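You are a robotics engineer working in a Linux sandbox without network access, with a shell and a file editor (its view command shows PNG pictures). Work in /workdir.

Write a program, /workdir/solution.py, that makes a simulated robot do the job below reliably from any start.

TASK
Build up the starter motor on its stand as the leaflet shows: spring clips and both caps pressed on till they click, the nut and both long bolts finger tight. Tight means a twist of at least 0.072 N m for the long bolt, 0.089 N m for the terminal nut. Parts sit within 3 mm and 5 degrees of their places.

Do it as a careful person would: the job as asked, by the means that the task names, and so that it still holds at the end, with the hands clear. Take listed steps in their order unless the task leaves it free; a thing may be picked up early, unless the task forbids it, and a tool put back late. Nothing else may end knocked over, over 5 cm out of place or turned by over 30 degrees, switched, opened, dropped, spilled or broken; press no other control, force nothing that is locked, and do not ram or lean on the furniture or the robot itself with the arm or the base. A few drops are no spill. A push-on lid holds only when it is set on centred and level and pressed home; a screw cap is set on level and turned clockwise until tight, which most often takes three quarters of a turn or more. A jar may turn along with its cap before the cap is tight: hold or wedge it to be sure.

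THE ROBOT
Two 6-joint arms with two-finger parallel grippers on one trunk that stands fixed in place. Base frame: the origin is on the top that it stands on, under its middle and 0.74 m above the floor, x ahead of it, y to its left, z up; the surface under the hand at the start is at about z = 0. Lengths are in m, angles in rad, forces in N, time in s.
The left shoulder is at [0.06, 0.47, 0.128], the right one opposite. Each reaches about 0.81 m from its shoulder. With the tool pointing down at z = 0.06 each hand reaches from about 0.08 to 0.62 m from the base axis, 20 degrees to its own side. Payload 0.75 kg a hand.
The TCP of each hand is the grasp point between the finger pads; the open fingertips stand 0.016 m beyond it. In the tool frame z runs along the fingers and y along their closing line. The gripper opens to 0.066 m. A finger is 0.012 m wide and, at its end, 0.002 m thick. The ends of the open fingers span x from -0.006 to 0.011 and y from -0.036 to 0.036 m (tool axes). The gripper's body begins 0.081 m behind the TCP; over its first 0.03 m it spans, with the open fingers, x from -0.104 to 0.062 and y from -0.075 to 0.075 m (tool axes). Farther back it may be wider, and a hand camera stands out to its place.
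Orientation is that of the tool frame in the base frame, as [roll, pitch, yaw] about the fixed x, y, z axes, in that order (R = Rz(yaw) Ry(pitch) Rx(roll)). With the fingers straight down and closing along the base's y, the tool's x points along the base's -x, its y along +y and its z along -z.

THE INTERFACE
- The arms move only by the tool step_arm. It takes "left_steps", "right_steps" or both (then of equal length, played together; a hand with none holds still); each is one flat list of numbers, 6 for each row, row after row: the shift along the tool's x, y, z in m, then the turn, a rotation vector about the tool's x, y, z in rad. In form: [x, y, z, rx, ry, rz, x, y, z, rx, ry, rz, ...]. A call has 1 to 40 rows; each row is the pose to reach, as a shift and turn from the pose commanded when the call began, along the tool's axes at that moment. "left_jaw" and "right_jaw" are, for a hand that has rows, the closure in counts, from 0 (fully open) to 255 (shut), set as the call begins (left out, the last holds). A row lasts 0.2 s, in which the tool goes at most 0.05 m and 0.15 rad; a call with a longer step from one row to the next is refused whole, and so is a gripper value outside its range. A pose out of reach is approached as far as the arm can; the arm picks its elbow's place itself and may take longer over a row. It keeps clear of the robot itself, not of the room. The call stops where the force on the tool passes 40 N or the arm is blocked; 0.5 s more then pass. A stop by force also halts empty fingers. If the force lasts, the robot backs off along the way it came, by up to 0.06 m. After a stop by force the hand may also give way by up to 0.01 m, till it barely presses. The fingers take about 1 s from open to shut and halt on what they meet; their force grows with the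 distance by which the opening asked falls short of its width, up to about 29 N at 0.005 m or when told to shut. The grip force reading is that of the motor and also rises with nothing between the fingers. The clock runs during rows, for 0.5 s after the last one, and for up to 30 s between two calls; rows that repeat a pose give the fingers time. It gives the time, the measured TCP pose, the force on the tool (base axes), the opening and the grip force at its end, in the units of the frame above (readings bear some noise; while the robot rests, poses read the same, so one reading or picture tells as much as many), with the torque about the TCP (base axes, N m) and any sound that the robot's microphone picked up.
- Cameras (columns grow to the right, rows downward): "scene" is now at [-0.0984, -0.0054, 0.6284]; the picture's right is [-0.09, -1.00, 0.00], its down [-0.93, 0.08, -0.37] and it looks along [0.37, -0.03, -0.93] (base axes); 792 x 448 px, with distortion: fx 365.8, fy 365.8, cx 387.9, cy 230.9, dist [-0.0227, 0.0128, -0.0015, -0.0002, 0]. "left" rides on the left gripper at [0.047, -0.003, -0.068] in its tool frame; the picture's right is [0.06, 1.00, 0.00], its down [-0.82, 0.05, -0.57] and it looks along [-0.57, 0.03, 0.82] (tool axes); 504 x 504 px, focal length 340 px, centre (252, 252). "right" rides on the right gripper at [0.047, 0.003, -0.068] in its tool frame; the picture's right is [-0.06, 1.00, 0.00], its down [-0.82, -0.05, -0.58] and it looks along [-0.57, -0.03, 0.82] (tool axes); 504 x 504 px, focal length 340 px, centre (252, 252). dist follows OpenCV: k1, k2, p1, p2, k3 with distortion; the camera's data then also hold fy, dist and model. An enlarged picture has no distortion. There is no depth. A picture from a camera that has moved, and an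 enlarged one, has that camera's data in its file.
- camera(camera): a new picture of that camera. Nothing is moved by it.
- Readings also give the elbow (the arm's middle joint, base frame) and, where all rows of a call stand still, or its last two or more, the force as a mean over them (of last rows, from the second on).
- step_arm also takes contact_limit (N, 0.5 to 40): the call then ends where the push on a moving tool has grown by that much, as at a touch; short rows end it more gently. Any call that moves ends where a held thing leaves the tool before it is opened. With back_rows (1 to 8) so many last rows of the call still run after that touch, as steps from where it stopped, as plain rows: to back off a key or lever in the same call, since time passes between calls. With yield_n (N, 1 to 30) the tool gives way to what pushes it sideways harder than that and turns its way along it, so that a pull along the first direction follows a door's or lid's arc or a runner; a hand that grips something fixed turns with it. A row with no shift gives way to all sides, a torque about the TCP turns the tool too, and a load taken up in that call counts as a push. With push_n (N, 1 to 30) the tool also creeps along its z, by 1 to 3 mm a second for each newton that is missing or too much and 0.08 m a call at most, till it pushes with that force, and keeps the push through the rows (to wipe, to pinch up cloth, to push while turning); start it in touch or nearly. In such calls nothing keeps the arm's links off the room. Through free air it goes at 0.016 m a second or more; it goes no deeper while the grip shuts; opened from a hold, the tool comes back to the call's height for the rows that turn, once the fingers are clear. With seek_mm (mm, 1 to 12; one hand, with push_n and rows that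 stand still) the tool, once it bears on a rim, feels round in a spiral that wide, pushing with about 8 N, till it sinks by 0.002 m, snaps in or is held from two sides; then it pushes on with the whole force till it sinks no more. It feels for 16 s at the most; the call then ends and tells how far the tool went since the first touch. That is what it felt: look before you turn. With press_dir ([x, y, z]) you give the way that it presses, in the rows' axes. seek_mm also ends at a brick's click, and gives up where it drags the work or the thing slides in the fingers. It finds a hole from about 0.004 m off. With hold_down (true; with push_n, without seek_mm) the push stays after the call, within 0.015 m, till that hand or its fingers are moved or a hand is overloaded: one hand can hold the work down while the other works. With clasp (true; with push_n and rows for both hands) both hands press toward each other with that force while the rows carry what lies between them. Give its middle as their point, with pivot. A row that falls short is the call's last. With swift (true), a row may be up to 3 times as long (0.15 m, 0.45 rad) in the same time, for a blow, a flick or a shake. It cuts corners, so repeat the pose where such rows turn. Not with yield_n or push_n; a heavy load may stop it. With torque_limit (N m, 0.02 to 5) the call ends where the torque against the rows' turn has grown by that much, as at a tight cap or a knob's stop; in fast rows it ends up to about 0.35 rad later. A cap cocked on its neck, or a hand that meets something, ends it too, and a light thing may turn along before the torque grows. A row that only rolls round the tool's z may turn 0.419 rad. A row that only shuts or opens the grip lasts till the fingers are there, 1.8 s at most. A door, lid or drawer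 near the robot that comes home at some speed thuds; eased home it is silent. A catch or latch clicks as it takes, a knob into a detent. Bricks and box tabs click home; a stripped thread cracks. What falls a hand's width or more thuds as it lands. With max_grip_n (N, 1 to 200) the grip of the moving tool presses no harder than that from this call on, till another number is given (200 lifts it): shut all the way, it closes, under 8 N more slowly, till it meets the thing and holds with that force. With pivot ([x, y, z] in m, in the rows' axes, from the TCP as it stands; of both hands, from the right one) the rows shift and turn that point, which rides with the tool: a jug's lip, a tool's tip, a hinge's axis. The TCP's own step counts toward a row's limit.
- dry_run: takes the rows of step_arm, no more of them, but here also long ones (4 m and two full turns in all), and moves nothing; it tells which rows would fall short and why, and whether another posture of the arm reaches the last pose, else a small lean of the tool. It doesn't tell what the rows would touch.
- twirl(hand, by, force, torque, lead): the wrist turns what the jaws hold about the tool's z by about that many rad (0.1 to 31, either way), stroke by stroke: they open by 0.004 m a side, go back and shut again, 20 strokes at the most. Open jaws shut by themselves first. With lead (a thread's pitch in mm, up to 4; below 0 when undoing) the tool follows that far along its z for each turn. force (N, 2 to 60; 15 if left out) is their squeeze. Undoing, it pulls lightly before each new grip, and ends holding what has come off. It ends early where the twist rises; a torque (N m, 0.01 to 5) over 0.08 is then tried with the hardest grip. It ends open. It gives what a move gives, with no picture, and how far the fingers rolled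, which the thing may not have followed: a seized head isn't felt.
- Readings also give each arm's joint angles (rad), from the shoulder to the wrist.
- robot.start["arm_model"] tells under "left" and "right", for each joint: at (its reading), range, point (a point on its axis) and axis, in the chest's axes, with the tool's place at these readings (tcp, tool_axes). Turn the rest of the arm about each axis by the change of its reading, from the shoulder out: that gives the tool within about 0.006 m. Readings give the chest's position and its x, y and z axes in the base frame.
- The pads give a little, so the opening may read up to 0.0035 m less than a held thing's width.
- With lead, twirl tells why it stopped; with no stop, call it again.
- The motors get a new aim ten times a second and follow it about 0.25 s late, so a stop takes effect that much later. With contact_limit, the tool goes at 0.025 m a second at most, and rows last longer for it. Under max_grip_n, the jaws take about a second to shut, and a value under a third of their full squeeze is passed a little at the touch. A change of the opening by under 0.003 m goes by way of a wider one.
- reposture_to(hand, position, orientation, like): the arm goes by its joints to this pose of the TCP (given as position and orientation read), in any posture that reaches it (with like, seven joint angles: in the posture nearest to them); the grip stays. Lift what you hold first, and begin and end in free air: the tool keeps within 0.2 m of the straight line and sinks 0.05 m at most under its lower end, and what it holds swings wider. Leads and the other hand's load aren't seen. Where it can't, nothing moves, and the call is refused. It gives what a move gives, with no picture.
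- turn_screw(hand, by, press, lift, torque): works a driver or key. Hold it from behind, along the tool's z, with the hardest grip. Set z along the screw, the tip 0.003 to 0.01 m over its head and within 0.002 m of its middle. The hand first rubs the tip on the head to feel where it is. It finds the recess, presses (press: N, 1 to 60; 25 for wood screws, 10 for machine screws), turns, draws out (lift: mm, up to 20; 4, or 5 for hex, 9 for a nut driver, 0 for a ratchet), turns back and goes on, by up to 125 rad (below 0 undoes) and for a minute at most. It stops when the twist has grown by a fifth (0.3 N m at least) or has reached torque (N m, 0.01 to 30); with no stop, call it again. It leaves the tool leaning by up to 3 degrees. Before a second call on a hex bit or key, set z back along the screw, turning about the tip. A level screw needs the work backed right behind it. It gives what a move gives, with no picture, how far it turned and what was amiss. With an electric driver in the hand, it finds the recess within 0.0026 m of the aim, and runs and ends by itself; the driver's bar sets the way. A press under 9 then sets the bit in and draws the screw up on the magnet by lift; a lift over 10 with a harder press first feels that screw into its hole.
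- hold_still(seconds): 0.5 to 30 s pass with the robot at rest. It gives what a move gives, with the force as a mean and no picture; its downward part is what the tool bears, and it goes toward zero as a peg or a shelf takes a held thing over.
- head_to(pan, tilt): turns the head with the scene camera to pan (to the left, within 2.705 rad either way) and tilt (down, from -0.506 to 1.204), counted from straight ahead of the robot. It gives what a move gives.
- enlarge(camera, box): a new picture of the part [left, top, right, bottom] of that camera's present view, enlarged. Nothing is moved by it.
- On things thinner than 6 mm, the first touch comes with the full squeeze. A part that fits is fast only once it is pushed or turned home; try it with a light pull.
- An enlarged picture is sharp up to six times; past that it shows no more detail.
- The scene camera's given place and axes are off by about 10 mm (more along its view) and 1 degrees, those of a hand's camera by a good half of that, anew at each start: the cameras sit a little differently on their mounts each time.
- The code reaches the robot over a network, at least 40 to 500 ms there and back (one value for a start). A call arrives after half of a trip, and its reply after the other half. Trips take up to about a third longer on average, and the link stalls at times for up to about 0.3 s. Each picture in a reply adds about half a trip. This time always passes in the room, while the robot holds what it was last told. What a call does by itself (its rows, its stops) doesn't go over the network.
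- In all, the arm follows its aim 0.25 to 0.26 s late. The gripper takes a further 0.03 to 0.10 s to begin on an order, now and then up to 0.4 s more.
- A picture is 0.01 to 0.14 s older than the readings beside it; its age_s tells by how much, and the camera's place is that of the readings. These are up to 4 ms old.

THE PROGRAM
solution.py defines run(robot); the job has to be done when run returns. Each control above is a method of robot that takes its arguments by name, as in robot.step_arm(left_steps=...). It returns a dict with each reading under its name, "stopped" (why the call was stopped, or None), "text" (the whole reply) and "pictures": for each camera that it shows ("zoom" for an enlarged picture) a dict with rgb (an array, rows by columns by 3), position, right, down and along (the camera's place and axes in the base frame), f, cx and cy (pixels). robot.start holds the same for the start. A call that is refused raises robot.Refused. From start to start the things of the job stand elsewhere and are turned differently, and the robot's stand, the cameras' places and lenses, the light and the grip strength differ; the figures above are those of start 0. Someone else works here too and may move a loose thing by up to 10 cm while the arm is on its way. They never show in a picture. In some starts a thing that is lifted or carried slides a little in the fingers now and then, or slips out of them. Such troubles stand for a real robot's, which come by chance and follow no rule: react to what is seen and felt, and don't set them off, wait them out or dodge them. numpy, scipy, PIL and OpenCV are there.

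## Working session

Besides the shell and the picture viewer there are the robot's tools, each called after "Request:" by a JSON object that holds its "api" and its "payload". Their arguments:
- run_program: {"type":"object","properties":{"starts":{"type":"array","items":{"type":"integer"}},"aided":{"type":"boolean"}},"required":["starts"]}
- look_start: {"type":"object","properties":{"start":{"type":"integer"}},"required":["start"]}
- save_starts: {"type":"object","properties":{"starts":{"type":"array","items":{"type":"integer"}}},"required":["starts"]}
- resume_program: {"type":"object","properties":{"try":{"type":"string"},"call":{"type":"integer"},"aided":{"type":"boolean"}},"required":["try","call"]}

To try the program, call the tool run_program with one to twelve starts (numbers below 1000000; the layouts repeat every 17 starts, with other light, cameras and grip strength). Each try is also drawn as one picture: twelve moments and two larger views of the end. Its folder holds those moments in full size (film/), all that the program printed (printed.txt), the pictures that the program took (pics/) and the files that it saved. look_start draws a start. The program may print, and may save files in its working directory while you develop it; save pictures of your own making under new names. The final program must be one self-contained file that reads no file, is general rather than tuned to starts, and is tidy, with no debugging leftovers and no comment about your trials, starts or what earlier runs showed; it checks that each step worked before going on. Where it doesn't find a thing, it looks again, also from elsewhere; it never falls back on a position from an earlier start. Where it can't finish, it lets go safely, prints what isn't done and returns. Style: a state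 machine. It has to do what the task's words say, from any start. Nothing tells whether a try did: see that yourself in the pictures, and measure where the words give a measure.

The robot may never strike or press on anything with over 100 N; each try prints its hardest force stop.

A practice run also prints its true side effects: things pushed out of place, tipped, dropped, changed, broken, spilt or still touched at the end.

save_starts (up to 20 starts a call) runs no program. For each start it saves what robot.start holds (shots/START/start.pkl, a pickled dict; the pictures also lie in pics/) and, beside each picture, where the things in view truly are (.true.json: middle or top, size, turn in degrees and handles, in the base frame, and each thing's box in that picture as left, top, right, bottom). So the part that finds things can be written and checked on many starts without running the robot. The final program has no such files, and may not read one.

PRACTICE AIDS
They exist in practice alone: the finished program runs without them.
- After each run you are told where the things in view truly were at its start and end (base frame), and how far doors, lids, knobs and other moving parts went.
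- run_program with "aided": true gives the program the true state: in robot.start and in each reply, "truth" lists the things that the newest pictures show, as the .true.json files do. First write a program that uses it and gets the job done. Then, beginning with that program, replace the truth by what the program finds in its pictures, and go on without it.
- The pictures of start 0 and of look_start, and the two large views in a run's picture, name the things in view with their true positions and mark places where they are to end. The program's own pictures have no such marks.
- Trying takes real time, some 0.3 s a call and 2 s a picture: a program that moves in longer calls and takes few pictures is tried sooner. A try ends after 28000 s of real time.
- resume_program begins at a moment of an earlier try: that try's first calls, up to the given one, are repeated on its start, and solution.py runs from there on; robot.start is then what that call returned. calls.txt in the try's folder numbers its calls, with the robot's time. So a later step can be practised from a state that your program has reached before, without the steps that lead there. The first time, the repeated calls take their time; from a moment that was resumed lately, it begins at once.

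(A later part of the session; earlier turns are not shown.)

```bash
cd /workdir && ls && wc -l src/*.py tools/*
```

```text
exp1.py
exp2.py
exp3.py
exp4.py
note.txt
pics
runs
shots
solution.py
src
start0
t0.py
t1.py
t10.py
t11.py
t12.py
t13.py
t2.py
t3.py
t4.py
t5.py
t6.py
t7.py
t8.py
t9.py
tools
   74 src/10_geom.py
  119 src/20_shape.py
  101 src/30_models.py
   78 src/35_parts.py
  180 src/40_vision.py
   65 src/45_room.py
  301 src/50_arm.py
  160 src/55_table.py
   93 tools/ba.py
    3 tools/build.sh
   15 tools/data.py
   43 tools/dev0.py
    9 tools/dim_armature.pkl
    5 tools/dim_bolt.pkl
    3 tools/dim_brush.pkl
    4 tools/dim_cap.pkl
    3 tools/dim_clip.pkl
    8 tools/dim_collar.pkl
   15 tools/dim_cover.pkl
   28 tools/dim_holder.pkl
    4 tools/dim_housing.pkl
    5 tools/dim_nut.pkl
   11 tools/dim_pinion.pkl
   12 tools/dim_plate.pkl
    4 tools/dim_rack.pkl
    6 tools/dim_red.pkl
   28 tools/fake.py
   17 tools/fitpart.py
   16 tools/kin.py
   27 tools/lib.py
   31 tools/models.py
   12 tools/mont.py
   55 tools/parts.py
    2 tools/pp.py
   27 tools/rec.py
 1564 total
```

```bash
cd /workdir && cat src/10_geom.py src/20_shape.py src/30_models.py src/35_parts.py
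```

```text
from dataclasses import dataclass
from functools import cached_property, lru_cache

import cv2
import numpy as np
from scipy.spatial import ConvexHull
from scipy.spatial.transform import Rotation
from scipy.stats import siegelslopes


# ---------------------------------------------------------------- poses (lengths in mm)

def pose(at=(0, 0, 0), turn=(0, 0, 0)):
    """A 4 x 4 pose from a place and a rotation vector."""
    T = np.eye(4)
    T[:3, :3] = cv2.Rodrigues(np.array(turn, float))[0]
    T[:3, 3] = at
    return T


def flat(x, y, z=0.0, yaw=0.0):
    return pose((x, y, z), (0, 0, yaw))


def inv(T):
    U = np.eye(4)
    U[:3, :3] = T[:3, :3].T
    U[:3, 3] = -T[:3, :3].T @ T[:3, 3]
    return U


def apply(T, points):
    return np.asarray(points, float) @ T[:3, :3].T + T[:3, 3]


def rotvec(R):
    return Rotation.from_matrix(R[:3, :3]).as_rotvec()


def twist(T):
    return np.r_[T[:3, 3], rotvec(T)]


def yaw_of(T):
    return float(np.arctan2(T[1, 0] - T[0, 1], T[0, 0] + T[1, 1]))


def tilt_of(T):
    return float(np.arccos(min(1.0, abs(T[2, 2]))))


def wrap(angle, period=2 * np.pi):
    return (angle + period / 2) % period - period / 2


def spread(*sizes):
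    """A pose covariance from three lengths (mm) and three angles (degrees)."""
    return np.diag(np.r_[sizes[:3], np.radians(sizes[3:])] ** 2)


def carried(cov, T):
    """A pose covariance of frame B as one of frame A, where T is B as seen from A."""
    A = carry_over(T)
    return A @ cov @ A.T


def carry_over(T):
    """Maps a small shift and turn of frame B into frame A, where T is B as seen from A."""
    R, (x, y, z) = T[:3, :3], T[:3, 3]
    A = np.zeros((6, 6))
    A[:3, :3] = A[3:, 3:] = R
    A[:3, 3:] = np.array([[0, -z, y], [z, 0, -x], [-y, x, 0]]) @ R
    return A


# ---------------------------------------------------------------- shapes

class Shape:
    """The edges of a thing, for finding it, and its solids, for telling what it hides."""

    def __init__(self, spacing=1.5):
        self.spacing = spacing
        self.points, self.tangents, self.names = np.zeros((0, 3)), np.zeros((0, 3)), []
        self.walls, self.tubes, self.blocks = [], [], []
        self.name = ""

    def _count(self, length, least):
        return max(least, int(length / self.spacing))

    def _add(self, points, tangents):
        self.points = np.vstack([self.points, points])
        self.tangents = np.vstack([self.tangents, tangents])
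        self.names += [self.name] * len(points)

    def ring(self, r, z, at=(0, 0)):
        n = self._count(2 * np.pi * r, 16)
        a = (np.arange(n) + 0.5) * 2 * np.pi / n
        c, s, o = np.cos(a), np.sin(a), np.zeros(n)
        self._add(np.c_[at[0] + r * c, at[1] + r * s, z + o], np.c_[-s, c, o])

    def line(self, a, b):
        a, b = np.array(a, float), np.array(b, float)
        length = np.linalg.norm(b - a)
        n = self._count(length, 2)
        self._add(a + np.outer((np.arange(n) + 0.7) / (n + 0.4), b - a), np.tile((b - a) / length, (n, 1)))

    def tube(self, r, z0, z1, bore=0.0, at=(0, 0), outline=True):
        self.tubes.append((at[0], at[1], z0, z1, bore, r))
        if outline:
            n = self._count(z1 - z0, 2)
            self.walls += [(at[0], at[1], z0 + (z1 - z0) * (i + 0.7) / (n + 0.4), r) for i in range(n)]

    def turned(self, rings=(), walls=(), fill=(), at=(0, 0)):
        """Adds a round body: its rings (r, z), its walls and its unseen fill (r, z0, z1 and any bore)."""
        for ring in rings:
            self.ring(*ring, at=at)
        for wall in walls:
            self.tube(*wall, at=at)
        for solid in fill:
            self.tube(*solid, at=at, outline=False)
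        return self

    def hull(self, corners):
        self.blocks.append(np.unique(ConvexHull(corners).equations.round(6), axis=0))

    def prism(self, corners, z0, z1, edges="tbs"):
        """A convex upright prism; edges names which of its top, bottom and side edges show."""
        corners = [tuple(c) for c in corners]
        self.hull([c + (z,) for c in corners for z in (z0, z1)])
        for a, b in zip(corners, corners[1:] + corners[:1]):
            if "t" in edges:
                self.line(a + (z1,), b + (z1,))
            if "b" in edges:
                self.line(a + (z0,), b + (z0,))
            if "s" in edges:
                self.line(a + (z0,), a + (z1,))

    def box(self, x0, x1, y0, y1, z0, z1, edges="tbs", yaw=0.0):
        corners = apply(flat(0, 0, 0, yaw), [(x0, y0, 0), (x1, y0, 0), (x1, y1, 0), (x0, y1, 0)])
        self.prism(corners[:, :2], z0, z1, edges)

    def hexagon(self, flats, z0, z1, at=(0, 0), edges="tbs", yaw=0.0):
        a = yaw + np.arange(6) * np.pi / 3
        self.prism(np.c_[np.cos(a), np.sin(a)] * flats / np.sqrt(3) + at, z0, z1, edges)

    def add(self, other, T):
        """Takes in another shape that stands upright at T."""
        T = flat(*T[:3, 3], yaw_of(T))
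        R, t = T[:3, :3], T[:3, 3]
        self._add(apply(T, other.points), other.tangents @ R.T)
        self.walls += [(*apply(T, wall[:3]), wall[3]) for wall in other.walls]
        self.tubes += [(*apply(T, tube[:3]), tube[3] + t[2], *tube[4:]) for tube in other.tubes]
        self.blocks += [np.c_[faces[:, :3] @ R.T, faces[:, 3] - faces[:, :3] @ R.T @ t] for faces in other.blocks]

    def edges(self, eye):
        """Points and directions of all edges, with the outlines of round walls as seen from eye."""
        if not self.walls:
            return self.points, self.tangents
        w = np.array(self.walls)
        to_eye = eye[:2] - w[:, :2]
        aside = np.arccos(np.clip(w[:, 3] / np.linalg.norm(to_eye, axis=1), -1, 1))
        heading = np.arctan2(to_eye[:, 1], to_eye[:, 0])
        rims = [np.c_[w[:, 0] + w[:, 3] * np.cos(a), w[:, 1] + w[:, 3] * np.sin(a), w[:, 2]]
                for a in (heading - aside, heading + aside)]
        return np.vstack([self.points] + rims), np.vstack([self.tangents, np.tile((0, 0, 1.0), (2 * len(w), 1))])

    def hides(self, points, eye, grow=-0.05):
        """Which points lie behind this thing as seen from eye, with its solids grown by so much."""
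        ray = eye - points
        length = np.linalg.norm(ray, axis=1)
        ray = ray / length[:, None]
        ray[np.abs(ray) < 1e-9] = 1e-9
        hidden = np.zeros(len(points), bool)
        if self.tubes:
            x, y, z0, z1, bore, r = np.array(self.tubes).T[:, :, None]
            a, b = (z0 - grow - points[:, 2]) / ray[:, 2], (z1 + grow - points[:, 2]) / ray[:, 2]
            enter, leave = np.maximum(np.minimum(a, b), 0), np.minimum(np.maximum(a, b), length)
            dx, dy, level = points[:, 0] - x, points[:, 1] - y, ray[:, 0] ** 2 + ray[:, 1] ** 2
            nearest = -(dx * ray[:, 0] + dy * ray[:, 1]) / level
            miss = dx ** 2 + dy ** 2 - nearest ** 2 * level

            def within(radius):
                half = np.sqrt(np.maximum(radius ** 2 - miss, 0) / level)
                return np.maximum(np.minimum(nearest + half, leave) - np.maximum(nearest - half, enter), 0)
            hidden |= (within(r + grow) - within(np.maximum(bore - grow, 0) * (bore > 0)) > 0.05).any(0)
        for faces in self.blocks:
            rate = ray @ faces[:, :3].T
            rate[np.abs(rate) < 1e-9] = 1e-9
            t = (grow - faces[:, 3] - points @ faces[:, :3].T) / rate
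            enter = np.maximum(np.where(rate < 0, t, -np.inf).max(1), 0)
            hidden |= np.minimum(np.where(rate > 0, t, np.inf).min(1), length) - enter > 0.05
        return hidden



# ---------------------------------------------------------------- the motor and its parts
# Each part's frame lies under its middle as it stands. The stand's frame lies on the table under the
# motor's axis, with the solenoid toward -y.

EARS, BIG_STUD, SMALL_STUD = ((43.2, 0), (-43.2, 0)), (0, -62.2), (0, -83.3)
BOX_TURNS = np.radians((45, 135, -135, -45))


def stand_shape():
    s = Shape(2.5)
    s.box(-70.1, 70.1, -115.2, 75.2, 0, 3.9, "t")
    for at in ((-57.2, -102.3), (57.2, -102.3), (-57.2, 62.2), (57.2, 62.2)):
        s.turned([(6.2, 6)], fill=[(4, 6, 10)], at=at)
    s.turned([(37.05, 81.3), (33, 81.3), (32, 80.2), (28, 77.3), (28, 69.3), (20.7, 62.1)],
             [(37.05, 77.3, 81.3, 32), (37.05, 53, 77.3, 28)], [(28, 43, 53)])
    for at in EARS:
        s.turned([(5.7, 81.4)], [(7.3, 65, 81)], at=at)
    for at in ((-36.5, 36.1), (-44.5, -36.3), (35.7, 36.1)):
        s.turned([(9.3, 50.6)], fill=[(9.3, 43, 50.6)], at=at)
    s.prism([(-43, 42), (-52, -40), (0, -32), (40, 0), (42, 42)], 43, 49, "")
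    s.turned([(19.7, 140)], [(19.7, 123, 139), (20.9, 83, 123)], [(22, 53, 78)], at=(0, -71.2))
    s.turned([(3, 161.7)], [(3.75, 146, 160.7)], [(7, 141, 144)], at=BIG_STUD)
    return s.turned([(3, 150.6)], [(3.85, 141, 149.6)], at=SMALL_STUD)


def rack_shape():
    s = Shape(3)
    s.box(-31.6, 31.6, -74.2, 74.2, 0, 53.5)
    return s


def holder_shape():
    s = Shape(1.5).turned([(35, 7.2), (31.1, 8.1), (14, 8.1)], fill=[(35, 4, 8, 14)])
    for at in EARS:
        s.turned([(8, 8), (3.8, 7.1)], fill=[(8, 4, 7.9, 3.8)], at=at)
    s.turned([(9.05, 7.1), (4.95, 7.1)], fill=[(9, 4, 7, 5)], at=BIG_STUD)
    s.box(-6.3, 6.3, -45.4, -37.2, 4, 8, "t")
    s.box(-5.5, 5.5, -54, -34, 4, 7, "")
    for turn in BOX_TURNS:
        s.box(15, 28.5, 4.5, 5.9, 8, 16, "", turn)
        s.box(15, 28.5, -5.9, -4.5, 8, 16, "", turn)
        s.box(27.1, 28.5, -4.5, 4.5, 8, 16, "", turn)
        rim = apply(flat(0, 0, 16, turn), [(15, 5.25, 0), (27.8, 5.25, 0), (27.8, -5.25, 0), (15, -5.25, 0)])
        for a, b in zip(rim, rim[1:]):
            s.line(a, b)
    return s


def cover_shape():
    s = Shape(1.5).turned([(35.5, 0.4), (35.5, 30.5), (34, 32), (11, 32), (11, 44.7), (9.8, 46), (5.35, 46)],
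                          [(35.5, 0.4, 30.5), (11, 32, 44.7, 5.3)], [(34, 30.5, 32), (9.8, 44.7, 46, 5.3)])
    for at in EARS:
        s.turned([(7.4, 0.7), (7.4, 31.7)], [(7.4, 0.7, 31.7)], at=at)
    return s


def brush_shape():
    s = Shape(0.7)
    s.box(-5.85, 5.85, -3.9, 3.9, 0, 15.5)
    return s


def clip_shape():
    s = Shape(0.8)
    s.box(-5.95, 5.95, -8.15, 8.15, 17, 18.4, "t")
    s.box(-2.8, 2.8, -4.8, 4.8, 18.4, 23.5, "")
    for y in (8.15, -8.15):
        s.box(-5.95, 5.95, 0.82 * y, y, 0, 18.4, "")
        for a, b in (((-5.95, y, 18.4), (-5.95, y, 0)), ((-5.95, y, 0), (5.95, y, 0)), ((5.95, y, 0), (5.95, y, 18.4))):
            s.line(a, b)
    return s


def nut_shape():
    s = Shape(0.8).turned([(7.9, 1.4), (4.4, 15.8)], fill=[(7.8, 0, 1.4)])
    s.hexagon(13, 1.5, 15.75, edges="ts")
    return s


def bolt_shape():
    s = Shape(0.8).turned([(6.3, 108.7), (2.3, 0.5)], fill=[(6.2, 108, 109.3)])
    s.hexagon(9.85, 109.5, 116.5, edges="ts")
    s.spacing = 2.0
    return s.turned(walls=[(2.35, 0.5, 108)])


PINION = Shape(1.5).turned([(20, 17.2), (20, 28.8), (18, 30.9), (10, 30.9), (10, 42.5), (7.7, 43), (5.7, 41)],
                           [(20, 17.2, 28.8), (10, 30.9, 42.5, 5.7)], [(18, 28.8, 30.9), (11, 0, 17.2)])
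PLATE = Shape(1.5).turned([(31.5, 0.9), (31.5, 7.4), (30, 9), (10.4, 9), (10.4, 18.5), (7.35, 19), (5.35, 17)],
                          [(31.5, 0.9, 7.4), (10.4, 9, 18.5, 5.35)], [(30, 7.4, 9)])
HOUSING = Shape(2).turned([(35, 0.3), (35, 63.9), (32, 63.4)], [(35, 0.3, 63.5, 32)], [(32, 12, 51, 26)])
ARMATURE = Shape(1.5).turned([(4.9, 2), (24, 89.2), (24, 120.7), (12.35, 133.5), (12.35, 154.8), (5, 156.7), (3.1, 178)],
                             [(5, 2, 78), (24, 89.2, 120.7), (12.35, 133.5, 154.8), (5, 156.7, 176)],
                             [(19, 78, 89.2), (19, 120.7, 129), (9, 154.8, 156.5)])
COLLAR = Shape(1).turned([(9.5, 0.3), (9.5, 6.5), (6.5, 7), (5.5, 6), (5.5, 1)], [(9.5, 0.3, 6.5, 5.5)])
GREY_CAP = Shape(1).turned([(13.4, 0.2), (13.4, 9.7)], [(13.4, 0.2, 9.7)])
RED_CAP = Shape(1).turned([(7.5, 0.4), (7.5, 12.3), (7.5, 15.5)], [(7.5, 0.4, 15.5)])
STAND, RACK, HOLDER, COVER = stand_shape(), rack_shape(), holder_shape(), cover_shape()
BRUSH, CLIP, NUT, BOLT = brush_shape(), clip_shape(), nut_shape(), bolt_shape()


@dataclass(frozen=True, eq=False)
class Kind:
    """What is known of a kind of part."""
    name: str
    shape: Shape
    radius: float
    height: float
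    tint: tuple                 # see View.tint
    width: float                # between the fingers
    tips: float                 # height of the fingertips on it
    period: float = 0           # degrees after which it looks the same again; 0 if it is round
    grips: tuple = ()           # the hand's turns on it in degrees, where not any will do
    aside: float = 0.0          # how far from its axis it is gripped
    across: float = 4.0         # where it lies across the fingers
    lean: float = 0.0           # tall parts are held aslant, or the arm could not lift them over the motor
    extras: tuple = ()          # blocks that stand out of its round body, see Room.put

    @property
    def blocks(self):
        return ((0, 0, 0, 0, self.radius, self.height),) + self.extras

    def turns(self, step):
        """Yaws, step degrees apart, that cover all its looks."""
        return np.radians(np.arange(0, self.period or 1, step))

    def grip(self, turn):
        """The tool's pose on the part, with the hand turned so."""
        return flat(0, 0, 0, turn) @ upright(0, self.aside, self.tips, 0, self.lean) @ pose((-self.across, 0, -15.5))


HEXAGON = (0, 60, 120, 180, 240, 300)
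pinion = Kind("drive pinion", PINION, 20, 43, (0.28, -0.11, -0.5), 20, 33.5)
plate = Kind("centre plate", PLATE, 31.5, 10, (0.21, 0.13, -0.25), 21, 11.5, extras=((0, 0, 0, 0, 10.5, 19),))
housing = Kind("field housing", HOUSING, 35, 64, (0.07, 0.05, -0.8), 3, 55, aside=33.5)
armature = Kind("armature", ARMATURE, 5, 178, (0.2, 0.05, -0.3), 24.7, 139, lean=-0.28,
                extras=((0, 0, 0, 0, 24.5, 128), (0, 0, 0, 0, 12.5, 156)))
holder = Kind("brush holder", HOLDER, 35, 16, (0.38, -0.04, -0.68), 57, 10, 360, (45, 135, 225, 315),
              extras=((0, 0, 43, 0, 8, 8), (0, -45, 0, 17, 9, 8)))
nut = Kind("terminal nut", NUT, 8, 16, (0.27, -0.16, -0.4), 13, 5, 60, HEXAGON, across=1.0)
brush = Kind("brush", BRUSH, 7, 16, (0.45, -0.02, -0.43), 8, 10, 180, (0, 180))
clip = Kind("spring clip", CLIP, 10, 24, (0, 0.3, -0.3), 16.3, 10, 180, (0, 180))
collar = Kind("thrust collar", COLLAR, 9.5, 7, (0.32, -0.2, -0.15), 19, 2)
cover = Kind("end cover", COVER, 35.5, 32, (0.21, 0.13, -0.2), 22, 35, 180, extras=((0, 0, 43, 0, 7.5, 32), (0, 0, 0, 0, 11, 46)))
bolt = Kind("long bolt", BOLT, 6.5, 117, (0.2, -0.15, -0.2), 10, 110.5, 60, HEXAGON, lean=-0.28)
red_cap = Kind("red cap", RED_CAP, 7.5, 17, (1.0, 0.08, -0.57), 15, 8)
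grey_cap = Kind("grey cap", GREY_CAP, 13.5, 11, (0.19, 0.13, -0.1), 26.8, 3.5)
RACK_HOLES = ((armature, 39), (bolt, -18), (bolt, -58))


@dataclass(frozen=True, eq=False)
class Step:
    """One part of the leaflet and how it goes on."""
    kind: Kind
    on: Kind                    # the part that gives it its place; None for the stand
    seat: tuple                 # x, y, z and yaw on that part
    entry: float                # how far above its seat it may first touch
    aims: tuple = ()            # the ways that the hand may face there in degrees, where not any will do
    click: bool = False
    torque: float = 0.0         # N m that count as tight


STEPS = [
    Step(pinion, None, (0, 0, 34, 0), 48),
    Step(plate, None, (0, 0, 77.3, 0), 5),
    Step(housing, None, (0, 0, 81.3, 0), 16),
    Step(armature, None, (0, 0, 13, 0), 133),
    Step(holder, None, (0, 0, 141.3, 0), 51),
    Step(nut, None, (*BIG_STUD, 148.5, 0), 14, torque=0.089),
    *(Step(brush, holder, (21.2 * np.cos(a), 21.2 * np.sin(a), 8, a), 9, (np.degrees(a) + 180,)) for a in BOX_TURNS),
    *(Step(clip, holder, (21.5 * np.cos(a), 21.5 * np.sin(a), 8, a), 17, (np.degrees(a) + 180,), True) for a in BOX_TURNS),
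    Step(collar, armature, (0, 0, 156.7, 0), 22, (0, -90, 180, 90)),
    Step(cover, holder, (0, 0, 8, 0), 42),
    *(Step(bolt, cover, (*at, 31.7 - 108, 0), 109, torque=0.072) for at in EARS),
    Step(red_cap, None, (*SMALL_STUD, 140, 0), 11, click=True),
    Step(grey_cap, cover, (0, 0, 38, 0), 9, click=True),
]
```

```bash
cd /workdir && cat src/40_vision.py src/45_room.py
```

```text
# ---------------------------------------------------------------- fitting shapes to pictures

class View:
    """One picture with its camera; T is the camera's pose in whatever frame the caller works in."""

    def __init__(self, picture, T=None):
        self.rgb = picture["rgb"]
        self.f, self.centre = float(picture["f"]), np.array([picture["cx"], picture["cy"]]) - 0.5
        self.size = np.array(self.rgb.shape[1::-1])
        self.T = T
        if T is None:
            self.T = np.eye(4)
            axes = np.c_[picture["right"], picture["down"], picture["along"]]
            self.T[:3, :3] = Rotation.from_matrix(axes).as_matrix()
            self.T[:3, 3] = 1000 * np.asarray(picture["position"])
        self.tone = cv2.GaussianBlur(np.log(self.rgb.astype(np.float32) + 24), (0, 0), 0.7)
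        self.slopes = {}

    @cached_property
    def tint(self):
        """Each pixel's redness, blueness and brightness, beside those of the green table."""
        red, green, blue = self.tone.transpose(2, 0, 1)
        tint = np.dstack([red - green, blue - green, green])
        some = tint[::4, ::4].reshape(-1, 3)
        some = some[some[:, 0] <= np.percentile(some[:, 0], 10) + 0.05]
        return tint - np.median(some, axis=0)

    def project(self, points):
        c = apply(inv(self.T), points)
        return self.centre + self.f * c[..., :2] / np.maximum(c[..., 2:], 1.0)

    def on_level(self, pixel, z):
        """Where the ray through a pixel meets the level z."""
        ray = self.T[:3, :3] @ np.r_[(np.asarray(pixel) - self.centre) / self.f, 1.0]
        return self.T[:3, 3] + ray * (z - self.T[2, 3]) / ray[2]

    def slope_maps(self, shrink):
        """How much each spot looks like an edge, for each of eight directions, in a shrunk picture."""
        if shrink not in self.slopes:
            size = tuple(int(n) // shrink for n in self.size)
            small = cv2.resize(self.tone[:size[1] * shrink, :size[0] * shrink], size, interpolation=cv2.INTER_AREA)
            gx, gy = (cv2.Sobel(small, cv2.CV_32F, d, 1 - d, scale=1 / 8) for d in (1, 0))
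            maps = []
            for a in np.arange(8) * np.pi / 8:
                across = np.linalg.norm(gx * np.cos(a) + gy * np.sin(a), axis=2)
                along = np.linalg.norm(gy * np.cos(a) - gx * np.sin(a), axis=2)
                strength = np.maximum(across - 1.5 * along, 0)
                maps.append(cv2.GaussianBlur(strength / (strength + 0.04), (0, 0), 0.8))
            self.slopes[shrink] = np.array(maps, np.float32)
        return self.slopes[shrink]


class Trace:
    """The visible edge points of a shape in one view."""

    def __init__(self, view, shape, T, others=()):
        self.view = view
        eye = view.T[:3, 3]
        points, tangents = shape.edges(apply(inv(T), eye))
        world = apply(T, points)
        pixels = view.project(world)
        keep = ((pixels > 3) & (pixels < view.size - 4)).all(1) & ((world - eye) @ view.T[:3, 2] > 15)
        index = np.flatnonzero(keep)
        index = index[~shape.hides(points[index], apply(inv(T), eye))]
        for other, U, grow in others:
            index = index[~other.hides(apply(inv(U), world[index]), apply(inv(U), eye), grow)]
        step = view.project(apply(T, points[index] + 0.1 * tangents[index])) - pixels[index]
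        length = np.linalg.norm(step, axis=1)
        scale = view.f / np.linalg.norm(world[index] - eye, axis=1)
        plain = length > 0.025 * scale
        self.index, self.scale = index[plain], float(np.median(scale)) if len(index) else 1.0
        self.points, self.pixels = points[self.index], pixels[self.index]
        self.normals = (step[plain] / length[plain, None])[:, ::-1] * (1, -1)

    def search(self, reach):
        """Finds the picture's edges that cross each point's normal within reach pixels."""
        steps = np.arange(-int(reach) - 2, int(reach) + 3, dtype=float)
        along = self.normals[:, ::-1] * (1, -1)
        grid = self.pixels[:, None] + steps[:, None] * self.normals[:, None]
        bands = [cv2.remap(self.view.tone, (grid + d * along[:, None]).astype(np.float32), None,
                           cv2.INTER_LINEAR, borderMode=cv2.BORDER_REPLICATE) for d in (-1.5, 0, 1.5)]
        profile = sum(bands) / 3
        across = np.linalg.norm(profile[:, 2:] - profile[:, :-2], axis=2) / 2
        aslant = np.linalg.norm(bands[2] - bands[0], axis=2)[:, 2:-2] / 3
        left, mid, right = across[:, :-2], across[:, 1:-1], across[:, 2:]
        strength = np.where((mid > left) & (mid >= right), np.maximum(mid - aslant - 0.006, 0), 0)
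        offsets = steps[2:-2] + 0.5 * (left - right) / np.minimum(left - 2 * mid + right, -1e-9)
        best = np.argsort(-strength, axis=1)[:, :5]
        strength = np.take_along_axis(strength, best, 1)
        self.offsets = np.where(strength > 0, np.take_along_axis(offsets, best, 1), 0)
        self.weights = strength / (strength + 0.03)

    def pull(self, T, blur):
        """Each point's distance to its likely edge, that match's weight, and how the pose moves it."""
        M = inv(self.view.T) @ T
        c = apply(M, self.points)
        moved = ((self.view.centre + self.view.f * c[:, :2] / c[:, 2:] - self.pixels) * self.normals).sum(1)
        gaps = self.offsets - moved[:, None]
        likely = self.weights * np.exp(-0.5 * (gaps / blur) ** 2)
        total = likely.sum(1)
        push = np.c_[self.normals, -(self.normals * c[:, :2]).sum(1) / c[:, 2]] * self.view.f / c[:, 2:] @ M[:3, :3]
        return ((likely * gaps).sum(1) / (total + 1e-9), total ** 2 / (total + 0.1) / np.maximum(total, 1),
                np.c_[push, np.cross(self.points, push)], likely.max(1))


class Fit:
    """A pose found in pictures: score is the share of its edges that show, count their number."""

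    def __init__(self, T, cov, score, count):
        self.T, self.cov, self.score, self.count = T, cov, score, count


def refine(views, shape, T, prior, cov, others=(), reaches=(6, 3, 2)):
    """Draws the shape's edges onto the pictures' edges, from T on, within what the prior pose allows."""
    firmness = np.linalg.inv(cov)
    for reach in reaches:
        traces = [t for t in (Trace(view, shape, T, others) for view in views) if len(t.index) >= 6]
        if not traces:
            return Fit(prior, cov, 0.0, 0)
        for trace in traces:
            trace.search(reach + 1)
        for blur in np.linspace(reach * 0.6, max(reach * 0.3, 0.8), 5):
            H, g, shown = firmness.copy(), -firmness @ twist(inv(prior) @ T), []
            for trace in traces:
                gap, weight, J, best = trace.pull(T, blur)
                weight = weight / (0.5 * blur) ** 2 / max(2.0, len(gap) / 60)
                H += J.T @ (J * weight[:, None])
                g += J.T @ (weight * gap)
                shown.append(best)
            step = np.linalg.solve(H, g)
            T = T @ pose(step[:3], step[3:])
    shown = np.concatenate(shown)
    return Fit(T, np.linalg.inv(H), float(shown.mean()), len(shown))


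def slide(view, shape, T, radius, others=(), count=3):
    """Slides the shape's picture about within radius pixels; gives the best (score, shift) pairs."""
    trace = Trace(view, shape, T, others)
    if len(trace.index) < 6:
        return []
    shrink = int(np.clip(radius / 14, 1, 4))
    n = int(radius / shrink) + 1
    maps = view.slope_maps(shrink)
    some = np.linspace(0, len(trace.index) - 1, min(len(trace.index), 400)).astype(int)
    way = np.round(np.arctan2(trace.normals[some, 1], trace.normals[some, 0]) * 8 / np.pi).astype(int) % 8
    x, y = np.round((trace.pixels[some] + 0.5) / shrink - 0.5).astype(int).T
    steps = np.arange(-n, n + 1)
    rows, columns = np.clip(y[:, None] + steps, 0, maps.shape[1] - 1), np.clip(x[:, None] + steps, 0, maps.shape[2] - 1)
    score = maps[way[:, None, None], rows[:, :, None], columns[:, None, :]].mean(0)
    peaks = np.argwhere(score >= cv2.dilate(score, np.ones((5, 5), np.uint8)))
    peaks = peaks[np.argsort(-score[tuple(peaks.T)])[:count]]
    return [(float(score[i, j]), shrink * np.array([steps[j], steps[i]], float)) for i, j in peaks]


def locate(views, shape, prior, cov, others=(), seeds=None, tries=3):
    """Searches round the prior pose (or round each seed) and refines the likeliest places."""
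    view, middle = views[0], shape.points.mean(0)
    found = []
    for seed in seeds or [prior]:
        at = view.project(apply(seed, middle))
        J = np.array([(view.project(apply(seed @ pose(d[:3], d[3:]), middle)) - at) * 1e3 for d in np.eye(6) * 1e-3]).T
        blur = J @ cov @ J.T + np.eye(2)
        radius = min(3 * np.sqrt(np.linalg.eigvalsh(blur)[-1]), 160)
        for score, shift in slide(view, shape, seed, radius, others, tries):
            step = cov @ J.T @ np.linalg.solve(blur, shift)
            odd = shift @ np.linalg.solve(blur, shift)
            found.append((score / (1 + odd / 60), seed @ pose(step[:3], step[3:])))
    found.sort(key=lambda pair: -pair[0])
    fits = [refine(views, shape, T, prior, cov, others) for _, T in found[:tries]]
    return max(fits, key=lambda fit: fit.score, default=Fit(prior, cov, 0.0, 0))


def patches(view, tint, radius, height):
    """Places on the table where the picture has a patch of this tint and size, the plainest first."""
    size = radius * view.f / np.linalg.norm(view.on_level(view.size / 2, 0) - view.T[:3, 3]) if view.T[2, 2] < -0.3 else radius
    like = np.exp(-0.5 * (((view.tint - tint) / (0.09, 0.09, 0.45)) ** 2).sum(2)).astype(np.float32)
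    patch = cv2.GaussianBlur(like, (0, 0), 0.6 * size) - 0.6 * cv2.GaussianBlur(like, (0, 0), 1.6 * size)
    peaks = np.argwhere((patch >= cv2.dilate(patch, np.ones((2 * int(size) + 1,) * 2, np.uint8))) & (patch > 0.04))
    return [(float(patch[i, j]), view.on_level((j, i), height)) for i, j in peaks[np.argsort(-patch[tuple(peaks.T)])]]


# ---------------------------------------------------------------- room to move in

def fingers(width):
    """The two fingers at this opening, in the tool frame."""
    shape = Shape(1.0)
    for side in (1, -1):
        near, far, outer, back, inner, *root = (np.array(
            [(9.04, 0, 15.3), (-0.56, -0.08, 15), (9.04, 1.35, 16.3), (15.31, 15.11, -15), (-13.23, 3.51, -20),
             (-0.56, 1.35, 16), (-11.5, 15, -15), (16, 3.5, -20), (-25, 7, -55), (22, 7, -55), (-25, 35, -50), (23, 35, -50)])
            + (0, width / 2, 0)) * (1, side, 1)
        for a, b in ((near, far), (outer, back), (far, inner)):
            shape.line(a, b)
        shape.hull([near, far, outer, back, inner] + root)
    return shape


@lru_cache(maxsize=None)
def hand_points(width):
    """Points on the outside of the hand at this opening, in the tool frame."""
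    points = []
    for z in (16, 10, 3, -5, -15, -26, -37, -48, -62):
        back = 16 - z
        xs = np.linspace(max(-0.6 - 0.36 * back, -25), min(9 + 0.25 * back, 26), 3 + (back > 12) + (back > 40))
        ys = np.linspace(0.1 * back, min(1.4 + 0.44 * back, 28), 2 + (back > 25)) + width / 2
        points += [(x, side * y, z) for x in xs for y in ys for side in (1, -1)]
    rail, camera, housing, motor = (-22, 22, 76, -76, -102), (22, 62, 10, -70, -92), (-113, -40, 24, -97, -138), (-40, 26, 26, -88, -160)
    for x0, x1, half, low, high in (rail, camera, housing, motor):
        xs, ys, zs = (np.linspace(a, b, int(abs(b - a) / 12) + 2) for a, b in ((x0, x1), (-half, half), (low, high)))
        points += [(x, y, low) for x in xs for y in ys]
        points += [(x, y, z) for z in zs[:0:-2] for x in xs for y in ys if x in (x0, x1) or abs(y) == half]
    return np.array(points, float)


class Room:
    """What stands on the table, each thing as a few upright blocks with rounded corners."""

    def __init__(self):
        self.things = {}

    def put(self, name, T, blocks):
        """Each block is x, y, half length, half width, corner radius and top, in the thing's frame."""
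        rows = [np.r_[apply(T, (x, y, 0))[:2], yaw_of(T), hx, hy, r, top + T[2, 3]] for x, y, hx, hy, r, top in blocks]
        self.things[name] = np.array(rows)

    def gap(self, points, without=()):
        """The least distance from the points to anything but the things named."""
        blocks = np.vstack([rows for name, rows in self.things.items() if name not in without])
        low, high = points.min(0) - 40, points.max(0) + 40
        size = np.hypot(blocks[:, 3], blocks[:, 4])[:, None] + blocks[:, 5:6]
        blocks = blocks[((blocks[:, :2] + size > low[:2]) & (blocks[:, :2] - size < high[:2])).all(1) & (blocks[:, 6] > low[2])]
        if not len(blocks):
            return 40.0
        x, y, yaw, hx, hy, r, top = blocks.T[:, :, None]
        dx, dy, c, s = points[:, 0] - x, points[:, 1] - y, np.cos(yaw), np.sin(yaw)
        u, v = np.abs(c * dx + s * dy) - hx, np.abs(c * dy - s * dx) - hy
        aside = np.hypot(np.maximum(u, 0), np.maximum(v, 0)) + np.minimum(np.maximum(u, v), 0) - r
        above = points[:, 2] - top
        gaps = np.hypot(np.maximum(aside, 0), np.maximum(above, 0)) + np.minimum(np.maximum(aside, above), 0)
        return min(40.0, float(gaps.min()))

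    def screens(self, point, eye):
        """Whether the point lies in or behind something, as seen from eye."""
        return self.gap(np.linspace(point, point + 0.7 * (eye - point), 90)) < 0
```

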